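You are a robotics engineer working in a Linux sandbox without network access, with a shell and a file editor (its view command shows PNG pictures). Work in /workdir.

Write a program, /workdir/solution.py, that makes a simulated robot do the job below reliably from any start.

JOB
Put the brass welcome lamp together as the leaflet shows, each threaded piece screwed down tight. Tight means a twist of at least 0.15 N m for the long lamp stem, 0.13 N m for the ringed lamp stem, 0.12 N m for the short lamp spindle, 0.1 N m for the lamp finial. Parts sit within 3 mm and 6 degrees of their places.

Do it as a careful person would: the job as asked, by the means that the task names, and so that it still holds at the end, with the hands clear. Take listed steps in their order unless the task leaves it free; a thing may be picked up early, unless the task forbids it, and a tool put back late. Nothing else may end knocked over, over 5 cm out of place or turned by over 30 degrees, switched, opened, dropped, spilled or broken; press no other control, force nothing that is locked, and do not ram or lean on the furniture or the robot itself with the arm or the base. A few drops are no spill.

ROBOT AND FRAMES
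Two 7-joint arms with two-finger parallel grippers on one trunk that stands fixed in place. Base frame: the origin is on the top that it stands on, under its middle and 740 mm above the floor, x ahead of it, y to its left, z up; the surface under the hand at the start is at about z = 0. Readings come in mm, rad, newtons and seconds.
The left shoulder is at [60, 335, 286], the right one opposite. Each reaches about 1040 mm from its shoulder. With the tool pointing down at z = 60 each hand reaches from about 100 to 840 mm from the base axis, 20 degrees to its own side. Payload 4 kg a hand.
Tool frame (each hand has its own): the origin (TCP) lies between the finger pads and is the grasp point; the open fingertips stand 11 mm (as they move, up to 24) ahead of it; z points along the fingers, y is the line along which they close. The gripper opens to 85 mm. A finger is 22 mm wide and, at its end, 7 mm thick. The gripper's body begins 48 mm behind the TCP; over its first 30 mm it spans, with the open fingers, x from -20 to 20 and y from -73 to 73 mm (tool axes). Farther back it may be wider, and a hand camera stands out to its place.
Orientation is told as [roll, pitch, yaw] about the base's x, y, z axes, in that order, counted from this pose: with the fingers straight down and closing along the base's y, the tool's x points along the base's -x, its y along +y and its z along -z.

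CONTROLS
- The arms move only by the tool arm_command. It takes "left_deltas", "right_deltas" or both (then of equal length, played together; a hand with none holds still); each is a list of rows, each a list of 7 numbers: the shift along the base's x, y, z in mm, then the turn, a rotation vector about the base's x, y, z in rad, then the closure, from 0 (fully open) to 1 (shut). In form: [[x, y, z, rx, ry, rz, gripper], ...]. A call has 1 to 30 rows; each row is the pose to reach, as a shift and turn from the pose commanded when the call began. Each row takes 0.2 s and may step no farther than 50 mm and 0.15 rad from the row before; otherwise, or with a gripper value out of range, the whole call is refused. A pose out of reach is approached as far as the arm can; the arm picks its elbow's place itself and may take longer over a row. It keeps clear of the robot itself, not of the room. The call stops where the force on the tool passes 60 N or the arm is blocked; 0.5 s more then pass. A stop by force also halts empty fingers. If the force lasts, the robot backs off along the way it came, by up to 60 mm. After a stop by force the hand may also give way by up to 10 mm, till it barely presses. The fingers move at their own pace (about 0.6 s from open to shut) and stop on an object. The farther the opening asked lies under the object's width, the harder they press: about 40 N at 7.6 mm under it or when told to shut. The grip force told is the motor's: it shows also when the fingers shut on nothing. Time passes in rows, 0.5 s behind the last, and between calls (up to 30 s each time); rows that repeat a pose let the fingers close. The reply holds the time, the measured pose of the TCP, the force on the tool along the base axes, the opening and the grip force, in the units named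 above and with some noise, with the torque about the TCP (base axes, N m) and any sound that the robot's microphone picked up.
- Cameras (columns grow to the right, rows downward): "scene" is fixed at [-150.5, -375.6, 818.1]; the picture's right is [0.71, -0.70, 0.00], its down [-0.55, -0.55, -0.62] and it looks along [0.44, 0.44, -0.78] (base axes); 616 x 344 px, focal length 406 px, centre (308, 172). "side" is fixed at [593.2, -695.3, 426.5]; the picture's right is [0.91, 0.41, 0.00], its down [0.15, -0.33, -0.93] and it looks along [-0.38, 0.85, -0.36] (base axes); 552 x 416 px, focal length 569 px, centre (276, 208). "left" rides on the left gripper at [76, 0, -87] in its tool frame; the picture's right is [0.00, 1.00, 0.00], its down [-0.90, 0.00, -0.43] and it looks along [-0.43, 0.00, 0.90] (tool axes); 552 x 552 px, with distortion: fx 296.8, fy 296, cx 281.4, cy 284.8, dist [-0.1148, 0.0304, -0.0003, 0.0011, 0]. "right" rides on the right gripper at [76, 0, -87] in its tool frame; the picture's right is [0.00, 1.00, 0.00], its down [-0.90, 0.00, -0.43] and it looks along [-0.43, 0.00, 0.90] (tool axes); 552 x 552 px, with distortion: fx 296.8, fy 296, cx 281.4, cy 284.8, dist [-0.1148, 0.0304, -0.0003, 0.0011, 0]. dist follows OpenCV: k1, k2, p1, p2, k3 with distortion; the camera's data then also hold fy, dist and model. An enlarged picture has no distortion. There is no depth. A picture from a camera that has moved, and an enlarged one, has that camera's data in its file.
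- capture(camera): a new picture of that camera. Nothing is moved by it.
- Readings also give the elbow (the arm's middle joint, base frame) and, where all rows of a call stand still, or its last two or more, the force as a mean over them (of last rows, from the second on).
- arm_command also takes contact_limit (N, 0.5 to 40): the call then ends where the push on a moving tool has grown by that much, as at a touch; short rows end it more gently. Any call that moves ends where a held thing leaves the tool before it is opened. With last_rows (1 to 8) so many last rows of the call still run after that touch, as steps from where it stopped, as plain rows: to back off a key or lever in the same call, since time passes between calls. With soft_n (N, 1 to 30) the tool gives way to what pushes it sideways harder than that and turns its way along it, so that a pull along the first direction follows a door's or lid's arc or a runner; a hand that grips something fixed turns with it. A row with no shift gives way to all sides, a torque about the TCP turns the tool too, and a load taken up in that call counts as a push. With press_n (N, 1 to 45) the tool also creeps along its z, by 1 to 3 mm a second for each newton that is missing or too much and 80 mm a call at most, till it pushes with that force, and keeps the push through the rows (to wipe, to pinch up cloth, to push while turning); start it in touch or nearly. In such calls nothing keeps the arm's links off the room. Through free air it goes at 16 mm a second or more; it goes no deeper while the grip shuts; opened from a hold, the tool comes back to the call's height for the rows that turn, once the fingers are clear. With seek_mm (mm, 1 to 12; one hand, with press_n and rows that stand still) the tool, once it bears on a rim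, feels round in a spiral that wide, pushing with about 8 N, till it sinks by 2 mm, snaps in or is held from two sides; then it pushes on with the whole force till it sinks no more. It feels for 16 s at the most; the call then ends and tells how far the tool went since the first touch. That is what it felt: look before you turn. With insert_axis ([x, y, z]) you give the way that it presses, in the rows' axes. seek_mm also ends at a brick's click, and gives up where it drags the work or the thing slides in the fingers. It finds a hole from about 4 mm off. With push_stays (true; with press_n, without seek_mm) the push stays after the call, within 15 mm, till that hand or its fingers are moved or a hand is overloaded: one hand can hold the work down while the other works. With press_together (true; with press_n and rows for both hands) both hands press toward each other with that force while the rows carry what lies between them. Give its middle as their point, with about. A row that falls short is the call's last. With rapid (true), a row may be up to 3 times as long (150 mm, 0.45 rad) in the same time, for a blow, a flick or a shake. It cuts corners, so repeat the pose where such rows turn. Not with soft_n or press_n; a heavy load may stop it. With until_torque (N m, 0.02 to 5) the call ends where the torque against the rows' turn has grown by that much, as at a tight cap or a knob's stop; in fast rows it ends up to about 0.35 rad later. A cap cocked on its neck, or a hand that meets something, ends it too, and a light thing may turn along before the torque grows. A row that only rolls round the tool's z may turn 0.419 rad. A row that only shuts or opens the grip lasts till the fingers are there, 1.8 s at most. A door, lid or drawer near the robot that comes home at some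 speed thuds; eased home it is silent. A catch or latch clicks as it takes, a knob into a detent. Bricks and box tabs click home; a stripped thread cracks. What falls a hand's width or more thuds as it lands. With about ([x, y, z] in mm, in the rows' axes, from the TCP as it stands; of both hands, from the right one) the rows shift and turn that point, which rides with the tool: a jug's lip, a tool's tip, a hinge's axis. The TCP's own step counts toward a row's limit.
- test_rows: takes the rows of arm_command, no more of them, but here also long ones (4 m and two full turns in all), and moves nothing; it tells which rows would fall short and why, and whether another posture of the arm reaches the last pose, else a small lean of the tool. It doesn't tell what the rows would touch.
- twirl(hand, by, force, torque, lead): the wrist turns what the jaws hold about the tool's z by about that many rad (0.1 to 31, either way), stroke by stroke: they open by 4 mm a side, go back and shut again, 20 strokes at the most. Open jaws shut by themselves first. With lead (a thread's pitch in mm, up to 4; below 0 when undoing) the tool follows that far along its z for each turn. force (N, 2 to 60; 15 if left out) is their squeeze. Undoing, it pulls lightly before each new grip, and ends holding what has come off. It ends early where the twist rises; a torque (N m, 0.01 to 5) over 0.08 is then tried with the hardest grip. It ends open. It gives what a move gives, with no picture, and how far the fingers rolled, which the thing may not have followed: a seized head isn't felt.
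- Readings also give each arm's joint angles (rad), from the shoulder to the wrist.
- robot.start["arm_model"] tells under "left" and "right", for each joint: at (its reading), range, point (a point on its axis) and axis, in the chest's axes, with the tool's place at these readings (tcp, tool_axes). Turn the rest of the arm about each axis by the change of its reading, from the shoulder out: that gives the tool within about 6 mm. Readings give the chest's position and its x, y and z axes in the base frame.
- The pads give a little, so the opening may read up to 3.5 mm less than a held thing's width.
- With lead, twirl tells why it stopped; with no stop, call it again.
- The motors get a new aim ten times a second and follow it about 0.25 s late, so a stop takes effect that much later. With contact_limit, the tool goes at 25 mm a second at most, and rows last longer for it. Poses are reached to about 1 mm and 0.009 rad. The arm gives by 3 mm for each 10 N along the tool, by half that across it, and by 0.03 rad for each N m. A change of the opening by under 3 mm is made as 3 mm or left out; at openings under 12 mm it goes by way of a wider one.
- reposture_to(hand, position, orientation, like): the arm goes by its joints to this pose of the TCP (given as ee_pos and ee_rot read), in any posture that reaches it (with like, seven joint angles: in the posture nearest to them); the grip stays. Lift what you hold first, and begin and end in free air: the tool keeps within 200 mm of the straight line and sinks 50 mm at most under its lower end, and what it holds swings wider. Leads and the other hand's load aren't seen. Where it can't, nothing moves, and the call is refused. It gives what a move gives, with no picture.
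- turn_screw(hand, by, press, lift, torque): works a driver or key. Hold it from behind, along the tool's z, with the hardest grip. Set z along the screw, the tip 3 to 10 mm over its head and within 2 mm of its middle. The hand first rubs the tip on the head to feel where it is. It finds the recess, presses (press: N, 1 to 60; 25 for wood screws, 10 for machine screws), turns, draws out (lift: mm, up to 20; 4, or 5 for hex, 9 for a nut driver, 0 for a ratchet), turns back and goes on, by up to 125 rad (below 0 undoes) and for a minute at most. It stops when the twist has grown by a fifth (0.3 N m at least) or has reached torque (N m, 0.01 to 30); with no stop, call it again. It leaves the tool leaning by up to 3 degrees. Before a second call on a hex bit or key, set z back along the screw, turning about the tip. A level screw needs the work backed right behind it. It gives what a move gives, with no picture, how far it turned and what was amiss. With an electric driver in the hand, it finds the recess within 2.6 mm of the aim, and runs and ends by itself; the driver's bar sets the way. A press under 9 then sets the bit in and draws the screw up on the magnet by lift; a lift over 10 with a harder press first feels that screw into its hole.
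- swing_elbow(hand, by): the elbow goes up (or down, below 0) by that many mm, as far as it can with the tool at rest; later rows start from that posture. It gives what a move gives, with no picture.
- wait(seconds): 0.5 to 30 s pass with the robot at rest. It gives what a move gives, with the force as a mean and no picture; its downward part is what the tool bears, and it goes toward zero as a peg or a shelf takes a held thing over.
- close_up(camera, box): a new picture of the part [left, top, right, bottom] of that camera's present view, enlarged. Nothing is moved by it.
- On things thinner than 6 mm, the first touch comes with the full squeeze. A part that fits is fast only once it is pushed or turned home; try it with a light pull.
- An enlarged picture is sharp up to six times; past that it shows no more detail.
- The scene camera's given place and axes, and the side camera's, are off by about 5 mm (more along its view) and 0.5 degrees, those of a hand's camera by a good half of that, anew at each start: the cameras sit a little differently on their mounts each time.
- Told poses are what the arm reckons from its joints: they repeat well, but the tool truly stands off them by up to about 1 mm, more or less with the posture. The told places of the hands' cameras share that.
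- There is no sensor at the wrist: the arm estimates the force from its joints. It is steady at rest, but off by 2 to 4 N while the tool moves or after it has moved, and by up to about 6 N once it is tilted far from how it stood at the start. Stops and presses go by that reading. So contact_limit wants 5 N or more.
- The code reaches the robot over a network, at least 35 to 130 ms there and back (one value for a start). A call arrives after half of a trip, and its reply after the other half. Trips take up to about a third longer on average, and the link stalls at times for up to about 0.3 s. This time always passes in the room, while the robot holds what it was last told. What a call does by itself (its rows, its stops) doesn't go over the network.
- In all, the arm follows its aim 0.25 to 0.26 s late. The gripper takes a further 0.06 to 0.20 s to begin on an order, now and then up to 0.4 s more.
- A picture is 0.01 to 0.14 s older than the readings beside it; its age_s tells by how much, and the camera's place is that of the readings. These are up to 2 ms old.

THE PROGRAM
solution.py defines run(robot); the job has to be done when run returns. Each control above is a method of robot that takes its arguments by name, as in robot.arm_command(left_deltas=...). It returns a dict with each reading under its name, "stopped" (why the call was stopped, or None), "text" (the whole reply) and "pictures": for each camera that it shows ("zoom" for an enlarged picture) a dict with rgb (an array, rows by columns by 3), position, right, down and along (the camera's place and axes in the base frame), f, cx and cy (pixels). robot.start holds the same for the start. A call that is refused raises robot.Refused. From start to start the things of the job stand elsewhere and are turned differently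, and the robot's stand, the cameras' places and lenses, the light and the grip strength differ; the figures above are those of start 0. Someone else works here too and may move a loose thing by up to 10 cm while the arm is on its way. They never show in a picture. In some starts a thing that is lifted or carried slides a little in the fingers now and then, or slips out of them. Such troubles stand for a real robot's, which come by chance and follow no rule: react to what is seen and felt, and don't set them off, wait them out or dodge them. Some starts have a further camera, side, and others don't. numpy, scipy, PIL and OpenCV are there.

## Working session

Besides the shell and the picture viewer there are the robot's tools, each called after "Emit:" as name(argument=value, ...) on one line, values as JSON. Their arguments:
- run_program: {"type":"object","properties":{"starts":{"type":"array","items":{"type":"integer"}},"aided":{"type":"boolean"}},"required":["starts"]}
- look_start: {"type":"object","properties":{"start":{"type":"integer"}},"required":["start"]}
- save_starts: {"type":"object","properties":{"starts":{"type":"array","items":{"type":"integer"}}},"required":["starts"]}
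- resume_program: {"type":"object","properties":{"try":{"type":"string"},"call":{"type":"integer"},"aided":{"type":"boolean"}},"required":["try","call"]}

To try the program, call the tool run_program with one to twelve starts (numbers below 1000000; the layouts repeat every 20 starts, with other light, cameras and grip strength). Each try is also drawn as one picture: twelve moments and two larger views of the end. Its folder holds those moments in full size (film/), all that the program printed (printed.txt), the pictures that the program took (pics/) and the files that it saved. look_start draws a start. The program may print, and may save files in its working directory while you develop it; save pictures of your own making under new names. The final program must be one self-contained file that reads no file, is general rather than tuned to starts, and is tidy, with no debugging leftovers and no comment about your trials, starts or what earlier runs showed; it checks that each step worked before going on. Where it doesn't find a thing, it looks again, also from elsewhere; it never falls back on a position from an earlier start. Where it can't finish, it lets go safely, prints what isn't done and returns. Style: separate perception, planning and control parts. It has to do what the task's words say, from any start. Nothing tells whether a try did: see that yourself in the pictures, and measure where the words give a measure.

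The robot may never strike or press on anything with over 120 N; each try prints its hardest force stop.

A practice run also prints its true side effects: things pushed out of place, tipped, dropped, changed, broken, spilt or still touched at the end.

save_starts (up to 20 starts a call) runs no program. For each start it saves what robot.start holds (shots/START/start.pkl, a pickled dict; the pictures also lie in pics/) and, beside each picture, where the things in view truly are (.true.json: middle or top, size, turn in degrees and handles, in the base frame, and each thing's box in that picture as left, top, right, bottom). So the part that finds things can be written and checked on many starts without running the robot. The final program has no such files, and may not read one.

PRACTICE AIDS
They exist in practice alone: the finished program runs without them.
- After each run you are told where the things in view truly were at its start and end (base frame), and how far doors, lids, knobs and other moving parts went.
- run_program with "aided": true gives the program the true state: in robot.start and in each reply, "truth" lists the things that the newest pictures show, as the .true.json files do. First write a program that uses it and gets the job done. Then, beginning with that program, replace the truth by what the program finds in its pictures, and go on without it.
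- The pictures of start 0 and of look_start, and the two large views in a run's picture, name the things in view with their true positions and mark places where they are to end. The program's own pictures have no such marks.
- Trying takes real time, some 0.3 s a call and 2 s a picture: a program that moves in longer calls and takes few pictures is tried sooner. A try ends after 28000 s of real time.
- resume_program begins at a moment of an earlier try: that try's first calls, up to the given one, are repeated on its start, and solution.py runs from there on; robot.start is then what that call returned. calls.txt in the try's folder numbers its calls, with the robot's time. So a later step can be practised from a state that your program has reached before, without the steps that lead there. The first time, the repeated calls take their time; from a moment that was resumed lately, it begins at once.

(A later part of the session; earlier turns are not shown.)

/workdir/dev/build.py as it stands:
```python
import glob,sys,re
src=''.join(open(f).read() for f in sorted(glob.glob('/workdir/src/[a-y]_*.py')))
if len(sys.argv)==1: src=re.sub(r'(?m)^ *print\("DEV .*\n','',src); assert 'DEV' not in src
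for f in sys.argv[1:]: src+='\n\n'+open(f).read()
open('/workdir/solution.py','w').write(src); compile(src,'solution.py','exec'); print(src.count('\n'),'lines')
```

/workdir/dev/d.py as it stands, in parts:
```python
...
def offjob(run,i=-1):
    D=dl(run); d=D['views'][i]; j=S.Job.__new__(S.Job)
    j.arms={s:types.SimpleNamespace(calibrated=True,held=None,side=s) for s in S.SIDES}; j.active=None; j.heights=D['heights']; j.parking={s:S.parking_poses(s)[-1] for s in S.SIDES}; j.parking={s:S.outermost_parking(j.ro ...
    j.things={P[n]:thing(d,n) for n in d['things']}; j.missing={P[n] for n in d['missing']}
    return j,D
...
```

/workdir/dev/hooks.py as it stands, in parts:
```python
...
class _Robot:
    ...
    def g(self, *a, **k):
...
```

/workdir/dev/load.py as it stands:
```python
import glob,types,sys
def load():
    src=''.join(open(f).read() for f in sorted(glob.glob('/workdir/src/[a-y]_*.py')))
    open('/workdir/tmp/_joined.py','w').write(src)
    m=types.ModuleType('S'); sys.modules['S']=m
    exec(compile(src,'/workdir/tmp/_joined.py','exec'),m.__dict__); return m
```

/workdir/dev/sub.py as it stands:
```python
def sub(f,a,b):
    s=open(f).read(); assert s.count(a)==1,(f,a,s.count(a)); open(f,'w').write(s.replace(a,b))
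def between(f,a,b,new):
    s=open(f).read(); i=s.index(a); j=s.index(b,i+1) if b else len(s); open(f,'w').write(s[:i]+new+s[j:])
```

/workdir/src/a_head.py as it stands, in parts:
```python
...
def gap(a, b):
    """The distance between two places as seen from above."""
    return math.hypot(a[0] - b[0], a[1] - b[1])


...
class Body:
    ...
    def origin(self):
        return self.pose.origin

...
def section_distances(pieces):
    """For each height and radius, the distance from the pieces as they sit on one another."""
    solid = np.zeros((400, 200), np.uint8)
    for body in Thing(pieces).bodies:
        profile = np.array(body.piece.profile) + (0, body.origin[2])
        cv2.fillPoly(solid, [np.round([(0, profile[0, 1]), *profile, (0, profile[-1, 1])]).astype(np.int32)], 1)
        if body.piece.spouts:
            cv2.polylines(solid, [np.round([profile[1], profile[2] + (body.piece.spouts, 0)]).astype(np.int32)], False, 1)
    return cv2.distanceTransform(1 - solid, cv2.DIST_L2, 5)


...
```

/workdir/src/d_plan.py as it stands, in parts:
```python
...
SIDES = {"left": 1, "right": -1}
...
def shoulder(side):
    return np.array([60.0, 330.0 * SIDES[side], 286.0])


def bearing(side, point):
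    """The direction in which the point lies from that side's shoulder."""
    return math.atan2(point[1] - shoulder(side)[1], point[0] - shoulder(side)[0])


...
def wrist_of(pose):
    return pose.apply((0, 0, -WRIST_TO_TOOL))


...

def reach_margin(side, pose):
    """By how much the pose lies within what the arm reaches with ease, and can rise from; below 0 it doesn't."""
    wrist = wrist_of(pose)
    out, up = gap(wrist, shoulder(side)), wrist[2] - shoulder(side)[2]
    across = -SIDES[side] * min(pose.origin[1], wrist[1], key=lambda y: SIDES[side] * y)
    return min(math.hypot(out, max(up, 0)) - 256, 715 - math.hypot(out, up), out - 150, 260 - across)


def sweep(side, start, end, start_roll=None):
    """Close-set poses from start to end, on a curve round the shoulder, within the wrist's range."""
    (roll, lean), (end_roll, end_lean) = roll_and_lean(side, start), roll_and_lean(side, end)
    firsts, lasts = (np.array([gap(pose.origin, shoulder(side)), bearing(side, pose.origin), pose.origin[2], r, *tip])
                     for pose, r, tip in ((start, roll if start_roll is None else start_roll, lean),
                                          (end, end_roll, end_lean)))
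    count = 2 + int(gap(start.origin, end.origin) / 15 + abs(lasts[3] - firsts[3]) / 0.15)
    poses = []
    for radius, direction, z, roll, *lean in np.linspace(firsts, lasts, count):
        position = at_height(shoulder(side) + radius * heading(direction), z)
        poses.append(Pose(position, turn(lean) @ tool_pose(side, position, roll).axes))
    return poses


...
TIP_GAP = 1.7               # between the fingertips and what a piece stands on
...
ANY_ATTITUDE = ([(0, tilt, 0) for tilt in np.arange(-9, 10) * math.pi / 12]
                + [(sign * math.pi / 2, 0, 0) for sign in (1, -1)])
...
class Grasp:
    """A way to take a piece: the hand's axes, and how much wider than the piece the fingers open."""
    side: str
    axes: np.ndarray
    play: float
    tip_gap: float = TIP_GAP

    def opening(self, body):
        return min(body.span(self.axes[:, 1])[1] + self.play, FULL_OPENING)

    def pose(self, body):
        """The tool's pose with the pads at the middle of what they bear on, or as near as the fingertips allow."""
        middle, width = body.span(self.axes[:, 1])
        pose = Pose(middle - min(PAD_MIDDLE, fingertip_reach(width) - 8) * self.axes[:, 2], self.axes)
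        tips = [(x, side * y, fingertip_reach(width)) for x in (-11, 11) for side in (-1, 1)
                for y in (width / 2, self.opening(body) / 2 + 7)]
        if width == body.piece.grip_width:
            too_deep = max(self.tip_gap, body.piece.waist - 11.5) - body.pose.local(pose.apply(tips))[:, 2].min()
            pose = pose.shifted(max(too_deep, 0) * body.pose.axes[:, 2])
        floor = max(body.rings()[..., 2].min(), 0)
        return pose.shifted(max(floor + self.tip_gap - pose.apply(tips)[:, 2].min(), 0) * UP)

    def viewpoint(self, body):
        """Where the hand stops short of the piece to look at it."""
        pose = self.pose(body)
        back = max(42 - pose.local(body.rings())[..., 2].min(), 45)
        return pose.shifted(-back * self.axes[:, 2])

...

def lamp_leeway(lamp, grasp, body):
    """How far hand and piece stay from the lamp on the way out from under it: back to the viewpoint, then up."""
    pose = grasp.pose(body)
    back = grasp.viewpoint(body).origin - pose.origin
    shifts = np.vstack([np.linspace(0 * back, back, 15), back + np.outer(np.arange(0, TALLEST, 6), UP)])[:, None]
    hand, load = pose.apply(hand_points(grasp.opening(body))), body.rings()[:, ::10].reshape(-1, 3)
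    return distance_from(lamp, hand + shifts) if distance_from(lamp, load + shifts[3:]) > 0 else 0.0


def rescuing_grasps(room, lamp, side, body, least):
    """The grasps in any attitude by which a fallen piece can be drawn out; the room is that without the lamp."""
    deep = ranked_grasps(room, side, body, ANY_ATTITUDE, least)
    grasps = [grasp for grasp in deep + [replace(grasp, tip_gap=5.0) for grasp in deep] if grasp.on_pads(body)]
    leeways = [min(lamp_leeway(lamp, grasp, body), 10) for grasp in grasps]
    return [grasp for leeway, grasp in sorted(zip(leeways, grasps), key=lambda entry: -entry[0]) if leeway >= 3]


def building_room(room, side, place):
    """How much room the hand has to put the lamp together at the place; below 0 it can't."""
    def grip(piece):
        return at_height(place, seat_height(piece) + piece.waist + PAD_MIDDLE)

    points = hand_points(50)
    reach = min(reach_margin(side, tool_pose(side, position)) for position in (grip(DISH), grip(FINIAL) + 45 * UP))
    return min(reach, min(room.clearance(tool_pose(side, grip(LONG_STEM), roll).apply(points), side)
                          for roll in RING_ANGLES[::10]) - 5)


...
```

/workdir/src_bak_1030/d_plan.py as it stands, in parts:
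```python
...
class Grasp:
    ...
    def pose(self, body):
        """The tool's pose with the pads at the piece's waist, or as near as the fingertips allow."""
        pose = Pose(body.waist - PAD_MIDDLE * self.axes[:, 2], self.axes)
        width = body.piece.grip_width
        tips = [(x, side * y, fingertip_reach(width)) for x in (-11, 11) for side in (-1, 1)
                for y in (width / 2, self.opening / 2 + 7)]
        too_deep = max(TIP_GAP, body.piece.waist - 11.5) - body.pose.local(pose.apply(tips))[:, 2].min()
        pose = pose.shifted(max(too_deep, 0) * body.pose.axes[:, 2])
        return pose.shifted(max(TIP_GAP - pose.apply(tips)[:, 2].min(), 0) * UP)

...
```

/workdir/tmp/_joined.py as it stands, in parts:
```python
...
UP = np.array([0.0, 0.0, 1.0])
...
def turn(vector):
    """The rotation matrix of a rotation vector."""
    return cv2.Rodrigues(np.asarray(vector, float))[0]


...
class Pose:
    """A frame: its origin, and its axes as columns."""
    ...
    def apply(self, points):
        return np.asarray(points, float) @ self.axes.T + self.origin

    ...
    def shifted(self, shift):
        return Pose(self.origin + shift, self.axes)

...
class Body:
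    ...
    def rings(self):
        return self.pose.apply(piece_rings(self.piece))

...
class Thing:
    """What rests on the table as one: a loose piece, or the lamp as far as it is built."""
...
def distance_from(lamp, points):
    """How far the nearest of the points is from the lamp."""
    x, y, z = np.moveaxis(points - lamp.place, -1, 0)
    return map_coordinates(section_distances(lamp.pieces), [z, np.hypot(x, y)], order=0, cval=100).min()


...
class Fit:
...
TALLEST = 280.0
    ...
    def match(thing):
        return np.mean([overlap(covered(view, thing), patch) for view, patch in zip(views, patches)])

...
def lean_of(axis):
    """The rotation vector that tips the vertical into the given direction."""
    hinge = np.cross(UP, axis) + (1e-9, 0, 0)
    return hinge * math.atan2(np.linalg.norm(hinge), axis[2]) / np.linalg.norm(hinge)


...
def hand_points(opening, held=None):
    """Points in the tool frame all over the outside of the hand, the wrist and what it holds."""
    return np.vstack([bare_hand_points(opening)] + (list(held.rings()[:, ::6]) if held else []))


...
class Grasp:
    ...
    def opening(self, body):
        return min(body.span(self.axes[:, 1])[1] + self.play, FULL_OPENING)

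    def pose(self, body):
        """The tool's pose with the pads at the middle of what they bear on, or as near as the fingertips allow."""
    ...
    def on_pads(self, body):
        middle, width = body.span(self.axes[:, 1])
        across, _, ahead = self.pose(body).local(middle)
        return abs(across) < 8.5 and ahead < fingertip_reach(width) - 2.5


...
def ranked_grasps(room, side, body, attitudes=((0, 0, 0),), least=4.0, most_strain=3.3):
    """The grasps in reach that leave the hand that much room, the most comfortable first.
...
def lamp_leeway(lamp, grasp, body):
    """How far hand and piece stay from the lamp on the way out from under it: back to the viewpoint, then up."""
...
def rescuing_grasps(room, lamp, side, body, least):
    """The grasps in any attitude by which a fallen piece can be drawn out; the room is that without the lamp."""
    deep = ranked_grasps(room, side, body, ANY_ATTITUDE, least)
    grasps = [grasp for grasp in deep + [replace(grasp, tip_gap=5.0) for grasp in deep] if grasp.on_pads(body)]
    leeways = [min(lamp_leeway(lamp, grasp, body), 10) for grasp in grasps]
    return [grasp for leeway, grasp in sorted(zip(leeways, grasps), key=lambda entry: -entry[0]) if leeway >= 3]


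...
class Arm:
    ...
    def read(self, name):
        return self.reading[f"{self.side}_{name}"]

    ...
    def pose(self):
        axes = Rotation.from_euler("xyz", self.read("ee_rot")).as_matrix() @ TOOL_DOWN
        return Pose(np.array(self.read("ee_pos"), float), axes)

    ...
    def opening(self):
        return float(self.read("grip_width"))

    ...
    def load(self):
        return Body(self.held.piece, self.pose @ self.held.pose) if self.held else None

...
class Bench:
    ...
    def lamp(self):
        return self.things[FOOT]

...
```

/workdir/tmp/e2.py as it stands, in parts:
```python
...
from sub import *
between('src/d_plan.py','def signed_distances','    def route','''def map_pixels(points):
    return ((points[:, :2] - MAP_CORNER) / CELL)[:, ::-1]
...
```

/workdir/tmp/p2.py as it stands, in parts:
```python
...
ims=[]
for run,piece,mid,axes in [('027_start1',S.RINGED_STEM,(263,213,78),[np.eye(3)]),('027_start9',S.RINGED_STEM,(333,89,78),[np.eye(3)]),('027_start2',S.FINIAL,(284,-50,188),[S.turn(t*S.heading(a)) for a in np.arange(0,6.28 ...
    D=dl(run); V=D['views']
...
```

```bash
cd /workdir && cat > tmp/r.py <<'E'
import sys; sys.path.insert(0,'dev')
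from d import *
cases=[('028_start0',S.SPINDLE,(276.5,33,199.3),(.66,-.17,.73)),('028_start4',S.SPINDLE,(203.9,105.7,199),(.66,.04,.75)),('028_start6',S.FINIAL,(268.1,2.3,206),(-.19,-.35,.92)),
('028_start9',S.SPINDLE,(330.2,73.5,199.2),(-.37,-.56,.74)),('027_start2',S.FINIAL,(284.7,-50.3,187.4),(-.96,-.27,.01)),('028_start8',S.WIDE_COLLAR,(175.5,-81.6,48.4),(.26,.01,.96)),('028_start1',S.WIDE_COLLAR,(243.2,186.8,48.6),(-.21,.15,.97))]
for run,piece,mid,ax in cases:
    j,D=offjob(run); ax=np.array(ax)/np.linalg.norm(ax); A=S.turn(S.lean_of(ax))
    t=S.Thing((piece,),S.Pose(np.array(mid)-ax*piece.height/2,A)); j.things[piece]=t; body=t.top
    room=j.room(piece,S.FOOT)
    for side in S.SIDES:
        deep=S.ranked_grasps(room,side,body,S.ANY_ATTITUDE,0.0)
        gr=[g for g in deep+[S.replace(g,tip_gap=5.0) for g in deep] if g.on_pads(body)]
        L=[S.lamp_leeway(j.lamp,g,body) for g in gr]
        H=[S.distance_from(j.lamp,g.pose(body).apply(S.hand_points(g.opening(body)))) for g in gr]
        ok=S.rescuing_grasps(room,j.lamp,side,body,0.0)
        print(run,piece.name,side,len(gr),'leeway',np.sort(L)[::-1][:6].round(1),'hand',np.sort(H)[::-1][:4].round(1),'ok',len(ok), ok and (round(ok[0].pose(body).lean,2),ok[0].tip_gap))
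E
python3 tmp/r.py
```

```text
028_start0 short lamp spindle left 81 leeway [3.2 2.2 1.4 1.4 1.  0. ] hand [3.2 2.2 1.4 1.4] ok 1 (0.23, 5.0)
028_start0 short lamp spindle right 103 leeway [3.2 3.2 2.2 2.2 1.4 1.4] hand [3.2 3.2 2.2 2.2] ok 2 (0.23, 5.0)
028_start4 short lamp spindle left 110 leeway [2.2 2.2 1.4 1.4 1.  1. ] hand [2.2 2.2 1.4 1.4] ok 0 []
028_start4 short lamp spindle right 98 leeway [2.2 2.2 1.4 1.4 1.  1. ] hand [2.2 2.2 1.4 1.4] ok 0 []
028_start6 lamp finial left 170 leeway [3.  3.  2.2 2.2 2.2 2.2] hand [4. 4. 3. 3.] ok 2 (0.38, 5.0)
028_start6 lamp finial right 151 leeway [0. 0. 0. 0. 0. 0.] hand [4. 3. 3. 2.] ok 0 []
028_start9 short lamp spindle left 154 leeway [3.6 3.6 2.2 2.2 1.4 1.4] hand [3.6 3.6 2.2 2.2] ok 2 (0.21, 5.0)
028_start9 short lamp spindle right 90 leeway [3.6 2.2 1.4 1.  1.  0. ] hand [3.6 2.2 1.4 1. ] ok 1 (0.21, 5.0)
027_start2 lamp finial left 42 leeway [0. 0. 0. 0. 0. 0.] hand [0. 0. 0. 0.] ok 0 []
027_start2 lamp finial right 37 leeway [0. 0. 0. 0. 0. 0.] hand [0. 0. 0. 0.] ok 0 []
028_start8 wide lamp collar left 58 leeway [0. 0. 0. 0. 0. 0.] hand [2. 2. 1. 1.] ok 0 []
028_start8 wide lamp collar right 40 leeway [0. 0. 0. 0. 0. 0.] hand [2. 2. 1. 1.] ok 0 []
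028_start1 wide lamp collar left 17 leeway [0. 0. 0. 0. 0. 0.] hand [1. 0. 0. 0.] ok 0 []
028_start1 wide lamp collar right 58 leeway [0. 0. 0. 0. 0. 0.] hand [2. 2. 1. 1.] ok 0 []
```

```bash
cd /workdir && cat > tmp/e.py <<'E'
import sys; sys.path.insert(0,'dev')
from sub import *
f='src/d_plan.py'
sub(f,'''    """A way to take a piece: the hand's axes, and how much wider than the piece the fingers open."""
    side: str
    axes: np.ndarray
    play: float
    tip_gap: float = TIP_GAP
''','''    """A way to take a piece."""
    side: str
    axes: np.ndarray        # of the hand
    play: float             # how much wider than the piece the fingers open
    short: float = 0.0      # how far they stay short of their full depth
''')
sub(f,'max(self.tip_gap, body.piece.waist - 11.5)','max(TIP_GAP, body.piece.waist - 11.5)')
sub(f,'''        floor = max(body.rings()[..., 2].min(), 0)
        return pose.shifted(max(floor + self.tip_gap - pose.apply(tips)[:, 2].min(), 0) * UP)
''','''        too_low = max(body.rings()[..., 2].min(), 0) + TIP_GAP - pose.apply(tips)[:, 2].min()
        return pose.shifted(max(too_low, 0) * UP - self.short * self.axes[:, 2])
''')
between(f,'def lamp_leeway(','def building_room(','''def lamp_leeway(lamp, grasp, body):
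    """How far the hand stays from the lamp on the way out: back to the viewpoint, then up. The piece may graze it."""
    pose = grasp.pose(body)
    back = grasp.viewpoint(body).origin - pose.origin
    shifts = np.vstack([np.linspace(0 * back, back, 15), back + np.outer(np.arange(0, TALLEST, 6), UP)])[:, None]
    hand = pose.apply(hand_points(grasp.opening(body)))
    core = body.waist + 0.85 * (body.rings()[:, ::10].reshape(-1, 3) - body.waist)
    return distance_from(lamp, hand + shifts) if distance_from(lamp, core + shifts[3:]) > 0 else 0.0


def rescuing_grasps(room, lamp, side, body, least):
    """The grasps in any attitude by which a fallen piece can be drawn out; the room is that without the lamp."""
    ranked = []
    for deep, short in product(ranked_grasps(room, side, body, ANY_ATTITUDE, least), (0, 3.5, 7)):
        grasp = replace(deep, short=short)
        leeway = lamp_leeway(lamp, grasp, body) if grasp.on_pads(body) else 0.0
        if leeway >= (1 if least < 0 else 3):
            ranked.append((min(leeway, 10) - 0.4 * short, grasp))
    return [grasp for _, grasp in sorted(ranked, key=lambda entry: -entry[0])]


''')
sub('tmp/r.py','deep+[S.replace(g,tip_gap=5.0) for g in deep]','[S.replace(g,short=s) for g in deep for s in (0,3.5,7)]')
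sub('tmp/r.py','ok[0].tip_gap','ok[0].short')
E
python3 tmp/e.py; grep -n tip_gap src/*.py dev/*.py; python3 tmp/r.py
```

```text
028_start0 short lamp spindle left 93 leeway [5.  4.2 4.2 4.  4.  2.2] hand [5.  4.2 4.2 4. ] ok 5 (0.23, 3.5)
028_start0 short lamp spindle right 117 leeway [5.  5.  4.2 4.2 4.  4. ] hand [5.  5.  4.2 4.2] ok 6 (0.23, 3.5)
028_start4 short lamp spindle left 123 leeway [3. 3. 3. 3. 3. 3.] hand [4. 4. 3. 3.] ok 6 (0.2, 3.5)
028_start4 short lamp spindle right 114 leeway [3. 3. 3. 3. 3. 3.] hand [4. 4. 3. 3.] ok 6 (0.06, 3.5)
028_start6 lamp finial left 188 leeway [6.  6.  5.  5.  4.4 4. ] hand [6. 6. 6. 6.] ok 16 (0.38, 3.5)
028_start6 lamp finial right 153 leeway [0. 0. 0. 0. 0. 0.] hand [6.  5.  3.2 3. ] ok 0 []
028_start9 short lamp spindle left 173 leeway [5.  5.  4.2 4.2 3.2 3.2] hand [5.4 5.4 4.2 4.2] ok 6 (0.21, 3.5)
028_start9 short lamp spindle right 95 leeway [5.  3.2 2.2 2.  1.  1. ] hand [5.4 3.2 2.2 2. ] ok 2 (0.21, 3.5)
027_start2 lamp finial left 41 leeway [0. 0. 0. 0. 0. 0.] hand [0. 0. 0. 0.] ok 0 []
027_start2 lamp finial right 34 leeway [0. 0. 0. 0. 0. 0.] hand [0. 0. 0. 0.] ok 0 []
028_start8 wide lamp collar left 59 leeway [2. 2. 1. 1. 1. 1.] hand [2. 2. 1. 1.] ok 0 []
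028_start8 wide lamp collar right 40 leeway [2. 2. 1. 1. 1. 0.] hand [2. 2. 1. 1.] ok 0 []
028_start1 wide lamp collar left 17 leeway [1. 0. 0. 0. 0. 0.] hand [1. 0. 0. 0.] ok 0 []
028_start1 wide lamp collar right 60 leeway [2. 2. 1. 1. 1. 1.] hand [2. 2. 1. 1.] ok 0 []
```

```bash
cd /workdir && python3 dev/build.py dev/hooks.py dev/drops2.py
```

```text
2073 lines
```

Emit:
run_program(starts=[0,1,4,6,8,9], aided=true)

```text
start 0: the program ran to its end; ended at 1365 s after 795 calls; force stops 0; side effects: none; picture: runs/029_start0/film.png
truly, at the start (base frame, mm): lamp foot middle [289.0, 28.0, 30.0], turned 164.0 degrees; lamp drip dish middle [445.0, 75.0, 8.0], turned 93.0 degrees; wide lamp collar middle [332.0, -117.0, 6.0], turned -136.0 degrees; lamp oil bowl middle [170.0, -216.0, 12.0], turned 108.0 degrees; small lamp collar middle [160.0, -34.0, 6.0], turned -141.0 degrees; long lamp stem middle [484.0, -119.0, 40.0], turned 27.0 degrees; ringed lamp stem middle [406.0, 307.0, 40.0], turned 130.0 degrees; short lamp spindle middle [236.0, 265.0, 25.0], turned 50.0 degrees; lamp finial middle [181.0, 132.0, 24.0], turned 91.0 degrees; lamp leaflet middle [647.0, 52.0, 133.0], turned -92.0 degrees; bell push module middle [360.0, -390.0, 17.0], turned -90.0 degrees
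truly, at the end (base frame, mm): lamp foot middle [289.0, 28.0, 30.0], turned 160.0 degrees; lamp drip dish middle [289.0, 28.0, 43.0], turned 102.0 degrees; wide lamp collar middle [288.0, 28.0, 116.0], turned -124.0 degrees; lamp oil bowl middle [293.0, 31.0, 181.0], turned 130.0 degrees; small lamp collar middle [261.0, 29.0, 186.0], turned -109.0 degrees; long lamp stem middle [289.0, 28.0, 91.0], turned 87.0 degrees; ringed lamp stem middle [289.0, 28.0, 162.0], turned 65.0 degrees; short lamp spindle middle [289.0, 28.0, 217.0], turned 175.0 degrees; lamp finial middle [181.0, 132.0, 24.0], turned 91.0 degrees; switch module middle [270.0, -390.0, 17.0], turned -90.0 degrees; switch module middle [270.0, -460.0, 17.0], turned -90.0 degrees; bell push module middle [360.0, -390.0, 17.0], turned -90.0 degrees; pilot light module middle [360.0, -460.0, 16.0], turned -90.0 degrees; switch module middle [270.0, -530.0, 17.0], turned -90.0 degrees; fuse holder module middle [360.0, -530.0, 18.0], turned -90.0 degrees; cover frame middle [455.0, -460.0, 4.0], turned -90.0 degrees
                                                                                                                                                                                                                                                                                                                                                                                                                                                                                                                                                                                                                                                                                                                                                                                                                                                                                                                                                                                                                                                                                                                                                                                                                                                                                                                                                     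                                                                                                                                                                                                                                                                                                                                                                                                                                                                                                                                                                                                                                                                                                                                                                                                                                                                                                                                                                                                                                                                                                                                                                                                .
END 1364.5 short lamp spindle elbows 413 357

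start 1: the program ran to its end; ended at 1827 s after 951 calls; force stops 0; side effects: none; picture: runs/029_start1/film.png
truly, at the start (base frame, mm): lamp foot middle [259.0, 183.0, 30.0], turned 30.0 degrees; lamp drip dish middle [226.0, 362.0, 8.0], turned -52.0 degrees; wide lamp collar middle [336.0, -13.0, 6.0], turned 101.0 degrees; lamp oil bowl middle [282.0, -186.0, 12.0], turned -59.0 degrees; small lamp collar middle [393.0, 185.0, 6.0], turned 62.0 degrees; long lamp stem middle [430.0, -156.0, 40.0], turned -144.0 degrees; ringed lamp stem middle [377.0, 256.0, 40.0], turned 31.0 degrees; short lamp spindle middle [417.0, 13.0, 25.0], turned -106.0 degrees; lamp finial middle [471.0, 281.0, 24.0], turned 34.0 degrees; lamp leaflet middle [647.0, 47.0, 133.0], turned -86.0 degrees; bell push module middle [360.0, -290.0, 17.0], turned -90.0 degrees; switch module middle [270.0, -290.0, 17.0], turned -90.0 degrees
truly, at the end (base frame, mm): lamp foot middle [259.0, 183.0, 30.0], turned 27.0 degrees; lamp drip dish middle [259.0, 184.0, 43.0], turned -107.0 degrees; wide lamp collar middle [259.0, 184.0, 116.0], turned 95.0 degrees; lamp oil bowl middle [255.0, 181.0, 181.0], turned -69.0 degrees; small lamp collar middle [260.0, 184.0, 227.0], turned 153.0 degrees; long lamp stem middle [259.0, 183.0, 91.0], turned -161.0 degrees; ringed lamp stem middle [259.0, 183.0, 162.0], turned -26.0 degrees; short lamp spindle middle [259.0, 183.0, 217.0], turned -40.0 degrees; lamp finial middle [259.0, 183.0, 256.0], turned 171.0 degrees; switch module middle [270.0, -360.0, 17.0], turned -90.0 degrees; switch module middle [270.0, -430.0, 17.0], turned -90.0 degrees; pilot light module middle [360.0, -360.0, 16.0], turned -90.0 degrees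; switch module middle [270.0, -290.0, 17.0], turned -90.0 degrees; fuse holder module middle [360.0, -430.0, 18.0], turned -90.0 degrees; bell push module middle [360.0, -290.0, 17.0], turned -90.0 degrees; cover frame middle [455.0, -360.0, 4.0], turned -90.0 degrees
                                                                                                                                                                                                                                                                                                                                                                                                                                                                                                                                                                                                                                                                                                                                                                                                                                                                                                                                                                                                                                                                                                                                                                                                                                                                                                                                                                                                                                                                                                                                                                                                                                                                                                                                                                                                                                                                                                                                                                                                                                                                                                                                                                                                                  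                                                                                                                                                                                                                                                                                                                                          .
END 1827.4 lamp finial elbows 490 358

start 4: the program ran to its end; ended at 2167 s after 1203 calls; force stops 0; side effects: none; picture: runs/029_start4/film.png
truly, at the start (base frame, mm): lamp foot middle [219.0, 105.0, 30.0], turned 52.0 degrees; lamp drip dish middle [262.0, 372.0, 8.0], turned 43.0 degrees; wide lamp collar middle [286.0, -176.0, 6.0], turned -59.0 degrees; lamp oil bowl middle [451.0, -15.0, 12.0], turned 87.0 degrees; small lamp collar middle [407.0, 358.0, 6.0], turned 99.0 degrees; long lamp stem middle [419.0, -163.0, 40.0], turned -76.0 degrees; ringed lamp stem middle [492.0, 284.0, 40.0], turned -62.0 degrees; short lamp spindle middle [208.0, 250.0, 25.0], turned -147.0 degrees; lamp finial middle [371.0, 92.0, 24.0], turned 109.0 degrees; lamp leaflet middle [665.0, 110.0, 133.0], turned -90.0 degrees; bell push module middle [360.0, -340.0, 17.0], turned -90.0 degrees
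truly, at the end (base frame, mm): lamp foot middle [218.0, 106.0, 30.0], turned 48.0 degrees; lamp drip dish middle [218.0, 106.0, 43.0], turned -32.0 degrees; wide lamp collar middle [217.0, 106.0, 116.0], turned -141.0 degrees; lamp oil bowl middle [223.0, 108.0, 181.0], turned 112.0 degrees; small lamp collar middle [217.0, 106.0, 227.0], turned -140.0 degrees; long lamp stem middle [218.0, 106.0, 91.0], turned -87.0 degrees; ringed lamp stem middle [218.0, 106.0, 162.0], turned -144.0 degrees; short lamp spindle middle [218.0, 106.0, 217.0], turned 89.0 degrees; lamp finial middle [218.0, 106.0, 256.0], turned 116.0 degrees; switch module middle [270.0, -410.0, 17.0], turned -90.0 degrees; switch module middle [270.0, -340.0, 17.0], turned -90.0 degrees; pilot light module middle [360.0, -410.0, 16.0], turned -90.0 degrees; switch module middle [270.0, -480.0, 17.0], turned -90.0 degrees; bell push module middle [360.0, -340.0, 17.0], turned -90.0 degrees; fuse holder module middle [360.0, -480.0, 18.0], turned -90.0 degrees; cover frame middle [455.0, -410.0, 4.0], turned -90.0 degrees
                                                                                                                                                                                                                                                                                                                                                                                                                                                                                                                                                                                                                                                                                                                                                                                                                                                                                                                                                                                                                                                                                                                                                                                                                                                                                                                                          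                                                                                                                                                                                                                                                                                                                                                                                                                                                                                                                                                                                                                                                                                                                                                                                                                                                                                                                                                                                                                                                                                                                                                                                                                  .
END 2166.7 lamp finial elbows 463 357

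start 6: the program ran to its end; ended at 636 s after 562 calls; force stops 0; side effects: none; picture: runs/029_start6/film.png
truly, at the start (base frame, mm): lamp foot middle [250.0, -18.0, 30.0], turned 84.0 degrees; lamp drip dish middle [262.0, 159.0, 8.0], turned -40.0 degrees; wide lamp collar middle [474.0, -9.0, 6.0], turned 97.0 degrees; lamp oil bowl middle [259.0, -197.0, 12.0], turned 92.0 degrees; small lamp collar middle [366.0, 42.0, 6.0], turned -5.0 degrees; long lamp stem middle [102.0, -3.0, 40.0], turned -150.0 degrees; ringed lamp stem middle [467.0, -123.0, 40.0], turned 67.0 degrees; short lamp spindle middle [420.0, 286.0, 25.0], turned 83.0 degrees; lamp finial middle [360.0, -73.0, 24.0], turned 71.0 degrees; lamp leaflet middle [650.0, -1.0, 133.0], turned -91.0 degrees; bell push module middle [360.0, -390.0, 17.0], turned -90.0 degrees; cover frame middle [455.0, -460.0, 4.0], turned -90.0 degrees; pilot light module middle [360.0, -460.0, 16.0], turned -90.0 degrees; switch module middle [270.0, -390.0, 17.0], turned -90.0 degrees; switch module middle [270.0, -460.0, 17.0], turned -90.0 degrees; fuse holder module middle [360.0, -530.0, 18.0], turned -90.0 degrees
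truly, at the end (base frame, mm): lamp foot middle [250.0, -18.0, 30.0], turned 84.0 degrees; lamp drip dish middle [250.0, -18.0, 43.0], turned -73.0 degrees; wide lamp collar middle [474.0, -9.0, 6.0], turned 97.0 degrees; lamp oil bowl middle [259.0, -197.0, 12.0], turned 92.0 degrees; small lamp collar middle [366.0, 42.0, 6.0], turned -5.0 degrees; long lamp stem middle [41.0, 75.0, 15.0], turned 165.0 degrees; ringed lamp stem middle [467.0, -123.0, 40.0], turned 67.0 degrees; short lamp spindle middle [420.0, 286.0, 25.0], turned 83.0 degrees; lamp finial middle [360.0, -73.0, 24.0], turned 71.0 degrees; switch module middle [270.0, -390.0, 17.0], turned -90.0 degrees
                                                                                                                                                                                                                                                                                                                                                                                                                                                                                                                                                                                                                                                                                                                                                                                                                                                                                                                                                                                                                                                                                                                                                                                                                                                                                                                                                                                                                                                                                                                                                                                                                                                                                                                                                                                  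                                                                                                                                                                                                                                                                                                                                                                                                                                                                                                                                                                                                                                                                                                                                                                        .
END 636.3 lamp drip dish elbows 379 439

start 8: the program ran to its end; ended at 1248 s after 652 calls; force stops 0; side effects: none; picture: runs/029_start8/film.png
truly, at the start (base frame, mm): lamp foot middle [215.0, -82.0, 30.0], turned -92.0 degrees; lamp drip dish middle [231.0, 170.0, 8.0], turned 123.0 degrees; wide lamp collar middle [154.0, -193.0, 6.0], turned 105.0 degrees; lamp oil bowl middle [300.0, -234.0, 12.0], turned 132.0 degrees; small lamp collar middle [391.0, -61.0, 6.0], turned 104.0 degrees; long lamp stem middle [80.0, -99.0, 40.0], turned -144.0 degrees; ringed lamp stem middle [228.0, 23.0, 40.0], turned -149.0 degrees; short lamp spindle middle [277.0, 34.0, 25.0], turned 90.0 degrees; lamp finial middle [352.0, -10.0, 24.0], turned 97.0 degrees; lamp leaflet middle [536.0, -91.0, 133.0], turned -89.0 degrees; bell push module middle [260.0, -490.0, 17.0], turned -90.0 degrees; cover frame middle [355.0, -560.0, 4.0], turned -90.0 degrees; pilot light module middle [260.0, -560.0, 16.0],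 turned -90.0 degrees; switch module middle [170.0, -490.0, 17.0], turned -90.0 degrees
truly, at the end (base frame, mm): lamp foot middle [214.0, -77.0, 30.0], turned -93.0 degrees; lamp drip dish middle [214.0, -77.0, 43.0], turned 91.0 degrees; wide lamp collar middle [214.0, -76.0, 116.0], turned 125.0 degrees; lamp oil bowl middle [214.0, -82.0, 181.0], turned 1.0 degrees; small lamp collar middle [234.0, -58.0, 186.0], turned 63.0 degrees; long lamp stem middle [214.0, -77.0, 91.0], turned -144.0 degrees; ringed lamp stem middle [214.0, -77.0, 162.0], turned -148.0 degrees; short lamp spindle middle [214.0, -77.0, 217.0], turned -34.0 degrees; lamp finial middle [352.0, -10.0, 24.0], turned 97.0 degrees; bell push module middle [260.0, -490.0, 17.0], turned -90.0 degrees; switch module middle [170.0, -490.0, 17.0], turned -90.0 degrees; pilot light module middle [260.0, -560.0, 16.0], turned -90.0 degrees; switch module middle [170.0, -560.0, 17.0], turned -90.0 degrees; cover frame middle [355.0, -560.0, 4.0], turned -90.0 degrees; fuse holder module middle [260.0, -630.0, 18.0], turned -90.0 degrees
                                                                                                                                                                                                                                                                                                                                                                                                                                                                                                                                                                                                                                                                                                                                                                                                                                                                                                                                                                                                                                                                                                                                                                                                                                                                                                                         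                                                                                                                                                                                                                                                                                                                                                                                                                                                                                                                                                                                                                                                                                                                                                                                                                                                                                                                                                                                                                                                                                                                                                                                                                            .
END 1247.4 short lamp spindle elbows 358 561

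start 9: the program ran to its end; ended at 1268 s after 721 calls; force stops 0; side effects: none; picture: runs/029_start9/film.png
truly, at the start (base frame, mm): lamp foot middle [322.0, 63.0, 30.0], turned -159.0 degrees; lamp drip dish middle [260.0, 358.0, 8.0], turned 53.0 degrees; wide lamp collar middle [255.0, -111.0, 6.0], turned -98.0 degrees; lamp oil bowl middle [422.0, -104.0, 12.0], turned 23.0 degrees; small lamp collar middle [469.0, 225.0, 6.0], turned -128.0 degrees; long lamp stem middle [511.0, 20.0, 40.0], turned -3.0 degrees; ringed lamp stem middle [378.0, 244.0, 40.0], turned 19.0 degrees; short lamp spindle middle [457.0, 368.0, 25.0], turned 177.0 degrees; lamp finial middle [454.0, 23.0, 24.0], turned -103.0 degrees; lamp leaflet middle [657.0, -14.0, 133.0], turned -88.0 degrees; bell push module middle [360.0, -340.0, 17.0], turned -90.0 degrees; switch module middle [270.0, -340.0, 17.0], turned -90.0 degrees; cover frame middle [455.0, -410.0, 4.0], turned -90.0 degrees; pilot light module middle [360.0, -410.0, 16.0], turned -90.0 degrees
truly, at the end (base frame, mm): lamp foot middle [322.0, 62.0, 30.0], turned -164.0 degrees; lamp drip dish middle [322.0, 62.0, 43.0], turned 3.0 degrees; wide lamp collar middle [322.0, 63.0, 116.0], turned -86.0 degrees; lamp oil bowl middle [326.0, 58.0, 181.0], turned 45.0 degrees; small lamp collar middle [331.0, 89.0, 186.0], turned -151.0 degrees; long lamp stem middle [322.0, 62.0, 91.0], turned -155.0 degrees; ringed lamp stem middle [322.0, 62.0, 162.0], turned 72.0 degrees; short lamp spindle middle [322.0, 62.0, 217.0], turned 98.0 degrees; lamp finial middle [454.0, 23.0, 24.0], turned -103.0 degrees; switch module middle [270.0, -410.0, 17.0], turned -90.0 degrees; switch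 module middle [270.0, -340.0, 17.0], turned -90.0 degrees; pilot light module middle [360.0, -410.0, 16.0], turned -90.0 degrees; switch module middle [270.0, -480.0, 17.0], turned -90.0 degrees; bell push module middle [360.0, -340.0, 17.0], turned -90.0 degrees; fuse holder module middle [360.0, -480.0, 18.0], turned -90.0 degrees; cover frame middle [455.0, -410.0, 4.0], turned -90.0 degrees
                                                                                                                                                                                                                                                                                                                                                                                                                                                                                                                                                                                                                                                                                                                                                                                                                                                                                                                                                                                                                                                                                                                                                                                                                                                                                                                                                                                                                                                                                                                                                                                                                                                                                                                                                                                                                                                                                                                                                                                                                                                                                 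                                                                                                                                                                                                                                                                                                                                                                                                                                                                    .
END 1267.7 short lamp spindle elbows 517 411
```

```bash
cd /workdir; for s in 0 1 4 6 8 9; do echo "== $s"; grep -E "FORCED|FELL|Setback|rescue|BUG|ELBOW" runs/029_start$s/printed.txt | grep -v "slipped out"| sed -E 's/^\[[0-9]+ v[0-9]+\] //; s/\[[0-9.]+, [0-9.]+, [0-9.]+\] mine/mine/' | cut -c1-190 | awk '!s[$0]++'; done
```

```text
== 0
FORCED DROP small lamp collar lamp gap 25
search FELL small lamp collar truth [261.0, 29.0, 186.0] mine [260.0, 28.7, 186.0] axis [0.51, -0.01, 0.86] r 28
rescue small lamp collar False
Setback: the small lamp collar cannot be stood up
== 1
FORCED DROP short lamp spindle lamp gap 50
search FELL short lamp spindle truth [161.0, 106.0, 12.0] mine [161.2, 106.0, 11.9] axis [0.77, 0.64, -0.01] r 135
rescue short lamp spindle True
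FORCED DROP small lamp collar lamp gap 42
   [1140] ELBOW left 454 arm_command /add/search/search/study at [217.0, 321.0, 190.0] q [1.08, -0.34, 0.76, 2.48, 0.29, 0.94, 1.82]
   [1146] ELBOW left 490 arm_command /add/search/search/study/swing at [217.0, 321.0, 250.0] q [1.04, -0.46, 0.6, 2.31, 0.26, 1.23, 1.76]
   [1165] ELBOW left 463 arm_command /add/search/search/scan/park/swing at [140.0, 194.0, 400.0] q [1.01, -0.37, -0.01, 1.84, -0.0, 1.68, -2.27]
search FELL small lamp collar truth [268.0, 225.0, 191.0] mine [268.5, 224.9, 191.8] axis [0.0, -0.01, 1.0] r 42
Setback: the lamp finial is not where it was
FORCED DROP lamp finial lamp gap 32
search FELL lamp finial truth [265.0, 208.0, 206.0] mine [265.5, 208.7, 206.3] axis [-0.01, -0.29, 0.96] r 28
rescue lamp finial True
== 4
FORCED DROP long lamp stem lamp gap 53
search FELL long lamp stem truth [292.0, 180.0, 15.0] mine [291.7, 179.9, 15.2] axis [0.29, 0.96, -0.0] r 96
FORCED DROP wide lamp collar lamp gap 37
search FELL wide lamp collar truth [107.0, 85.0, 6.0] mine [105.9, 84.3, 6.0] axis [0.0, 0.0, 1.0] r 113
FORCED DROP ringed lamp stem lamp gap 45
search FELL ringed lamp stem truth [232.0, 131.0, 78.0] mine [231.7, 130.0, 77.6] axis [0.0, -0.0, 1.0] r 28
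Setback: the ringed lamp stem is not where it was
rescue ringed lamp stem True
FORCED DROP short lamp spindle lamp gap 29
search FELL short lamp spindle truth [203.0, 106.0, 199.0] mine [203.0, 105.8, 199.4] axis [0.6, 0.11, 0.79] r 21
rescue short lamp spindle True
FORCED DROP small lamp collar lamp gap 49
search FELL small lamp collar truth [295.0, 276.0, 6.0] mine [293.8, 275.8, 5.5] axis [0.0, 0.0, 1.0] r 186
FORCED DROP lamp finial lamp gap 41
   [1674] ELBOW left 429 reposture_to /add/search/search/study/swing at [120.0, 173.0, 269.0] q [0.66, -0.37, -0.3, 2.25, -0.15, 1.21, -1.66]
   [1679] ELBOW left 463 arm_command /add/search/search/scan/park/swing at [139.0, 179.0, 400.0] q [1.14, -0.35, 0.04, 1.83, 0.01, 1.66, -1.88]
search FELL lamp finial truth [238.0, 141.0, 209.0] mine [237.9, 141.1, 209.5] axis [0.0, 0.0, 1.0] r 40
   [1874] ELBOW left 433 arm_command /add/relocate/put_down at [377.0, 125.0, 45.0] q [-0.31, 0.84, -0.93, 2.43, -0.93, -0.42, 1.71]
== 6
FORCED DROP long lamp stem lamp gap 24
   [397] ELBOW right 428 reposture_to /add/search/search/study/swing at [452.0, -519.0, 130.0] q [-0.47, 0.51, -0.03, 1.81, 0.02, 0.82, 1.46]
   [399] ELBOW right 439 reposture_to /add/search/search/study/swing at [451.0, -538.0, 130.0] q [-0.52, 0.52, -0.04, 1.78, 0.02, 0.83, 1.96]
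search FELL long lamp stem truth [41.0, 75.0, 15.0] mine MISSING
== 8
   [0] ELBOW right 561 arm_command  at [440.0, -320.0, 244.0] q [-0.87, 0.78, -1.6, 1.77, 0.79, 1.45, 2.28]
FORCED DROP small lamp collar lamp gap 39
search FELL small lamp collar truth [234.0, -58.0, 186.0] mine [234.5, -57.0, 186.0] axis [-0.4, -0.37, 0.84] r 27
rescue small lamp collar False
Setback: the small lamp collar cannot be stood up
== 9
   [0] ELBOW left 517 arm_command  at [462.0, 286.0, 380.0] q [2.37, -0.74, 1.34, 1.4, 0.75, 1.84, 2.29]
FORCED DROP small lamp collar lamp gap 29
search FELL small lamp collar truth [331.0, 89.0, 186.0] mine [330.7, 89.1, 185.8] axis [-0.18, -0.5, 0.85] r 27
rescue small lamp collar False
Setback: the small lamp collar cannot be stood up
```

```bash
cd /workdir && python3 - <<'E'
import glob,re
for f in sorted(glob.glob('runs/0*/printed.txt')):
    L=open(f).read().split('\n'); last=None; between=[]
    for l in L:
        m=re.match(r'\[(\d+) v\d+\] pick_up (.*?) roll',l)
        if m: last=(int(m[1]),m[2]); between=[]
        elif l.startswith('DEV hold'): between.append('hold')
        elif l.startswith('DEV depth'): between.append('depth')
        m=re.match(r'\s+\[(\d+)\] (\w+): .*left the tool',l)
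        if m and last: print(f.split('/')[1],last[1],int(m[1])-last[0],'s after pick',m[2],between)
E
```

```text
014_start12 right wide lamp collar 4 s after pick arm_command []
016_start19 left wide lamp collar 36 s after pick arm_command ['hold']
017_start20 left wide lamp collar 4 s after pick arm_command []
017_start22 left lamp drip dish 2 s after pick arm_command []
017_start27 left small lamp collar 2 s after pick arm_command []
017_start28 right lamp drip dish 3 s after pick arm_command []
018_start26 left lamp finial 90 s after pick arm_command []
019_start21 left long lamp stem 2 s after pick arm_command []
019_start28 left ringed lamp stem 1 s after pick arm_command []
020_start30 right ringed lamp stem 144 s after pick arm_command ['hold', 'depth']
020_start32 right lamp drip dish 2 s after pick arm_command []
020_start32 right wide lamp collar 3 s after pick arm_command []
020_start33 right lamp finial 478 s after pick arm_command ['hold', 'depth']
020_start35 left long lamp stem 2 s after pick arm_command []
020_start35 left lamp oil bowl 2 s after pick arm_command []
022_start41 left long lamp stem 3 s after pick arm_command []
022_start59 left wide lamp collar 2 s after pick arm_command []
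023_start22 left lamp oil bowl 2 s after pick arm_command []
023_start26 right wide lamp collar 1 s after pick arm_command []
023_start26 left short lamp spindle 26 s after pick arm_command ['hold']
023_start34 right wide lamp collar 2 s after pick arm_command []
023_start45 right lamp drip dish 4 s after pick arm_command ['hold']
025_start67 right lamp oil bowl 1 s after pick arm_command []
025_start67 right short lamp spindle 2 s after pick arm_command []
028_start0 right long lamp stem 1 s after pick arm_command []
029_start0 right wide lamp collar 2 s after pick arm_command []
029_start0 left ringed lamp stem 2 s after pick arm_command []
029_start0 right short lamp spindle 2 s after pick arm_command []
```

```bash
cd /workdir && ls shots/14/pics; python3 - <<'E'
import cv2,numpy as np,glob,json
ims=[]
for s in (14,3,8,10):
    f=glob.glob(f'shots/{s}/pics/*scene.png')[0]; im=cv2.imread(f); c=json.load(open(f[:-4]+'.json'))
    if s==14: print(c.keys())
    P=np.array(c['position']);R=np.array([c['right'],c['down'],c['along']])
    def pr(p):
        l=R@(np.array(p,float)-P); return (int(c['cx']+c['f']*l[0]/l[2]),int(c['cy']+c['f']*l[1]/l[2]))
    for y,col in ((400,(0,255,0)),(500,(0,255,255)),(600,(0,0,255))): cv2.line(im,pr((-100,y,0)),pr((700,y,0)),col,1)
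    ims.append(im)
cv2.imwrite('tmp/m1.png',np.vstack([np.hstack(ims[:2]),np.hstack(ims[2:])]))
E
```

```text
000_left.json
000_left.png
000_left.true.json
000_right.json
000_right.png
000_right.true.json
000_scene.json
000_scene.png
000_scene.true.json
000_side.json
000_side.png
000_side.true.json
dict_keys(['position', 'right', 'down', 'along', 'f', 'cx', 'cy', 'age_s'])
```

View /workdir/tmp/m1.png

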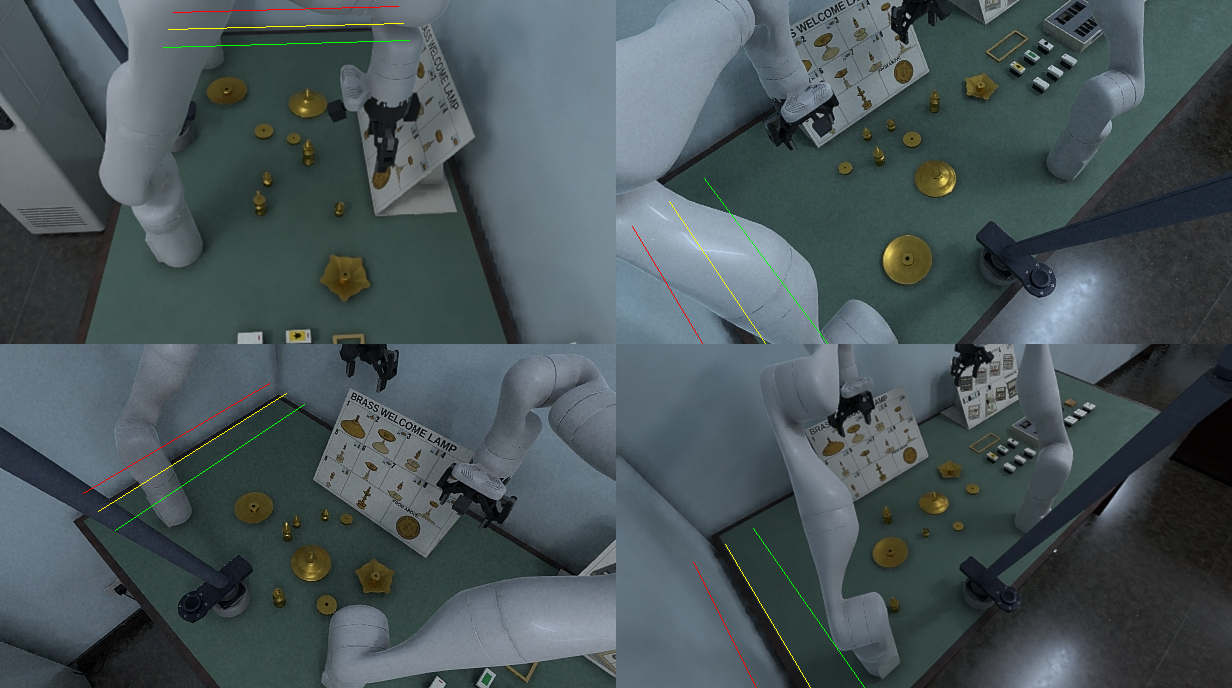

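```bash
cd /workdir && cat > tmp/e.py <<'E'
import sys; sys.path.insert(0,'dev')
from sub import *
f='src/d_plan.py'
between(f,'def reach_margin(','def sweep(','''def reach_margin(side, pose):
    """By how much the pose lies within what the arm reaches with ease; below 0 it doesn't.

    Rising close to the shoulder, the upper arm leans back, and that takes the elbow out to the side.
    """
    wrist = wrist_of(pose)
    out, up = gap(wrist, shoulder(side)), wrist[2] - shoulder(side)[2]
    inward = max(-SIDES[side] * math.sin(bearing(side, wrist)), 0)
    across = -SIDES[side] * min(pose.origin[1], wrist[1], key=lambda y: SIDES[side] * y)
    return min(math.hypot(out, max(up, 0)) - 256, 715 - math.hypot(out, up), out - 175 - 40 * inward ** 2, 260 - across)


''')
sub('src/a_head.py','''            cv2.polylines(solid, [np.round([profile[1], profile[2] + (body.piece.spouts, 0)]).astype(np.int32)], False, 1)
''','''            spout = np.round([profile[1], profile[2] + (body.piece.spouts, 0)])
            cv2.polylines(solid, [spout.astype(np.int32)], False, 1)
''')
E
python3 tmp/e.py; python3 dev/build.py; awk 'length>120' solution.py; cp solution.py clean_1500.py; rm -rf src_bak_1500; cp -r src src_bak_1500; python3 -m pyflakes solution.py 2>&1 | head; python3 dev/build.py dev/hooks.py
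```

```text
1948 lines
python3.13: No module named pyflakes
2032 lines
```

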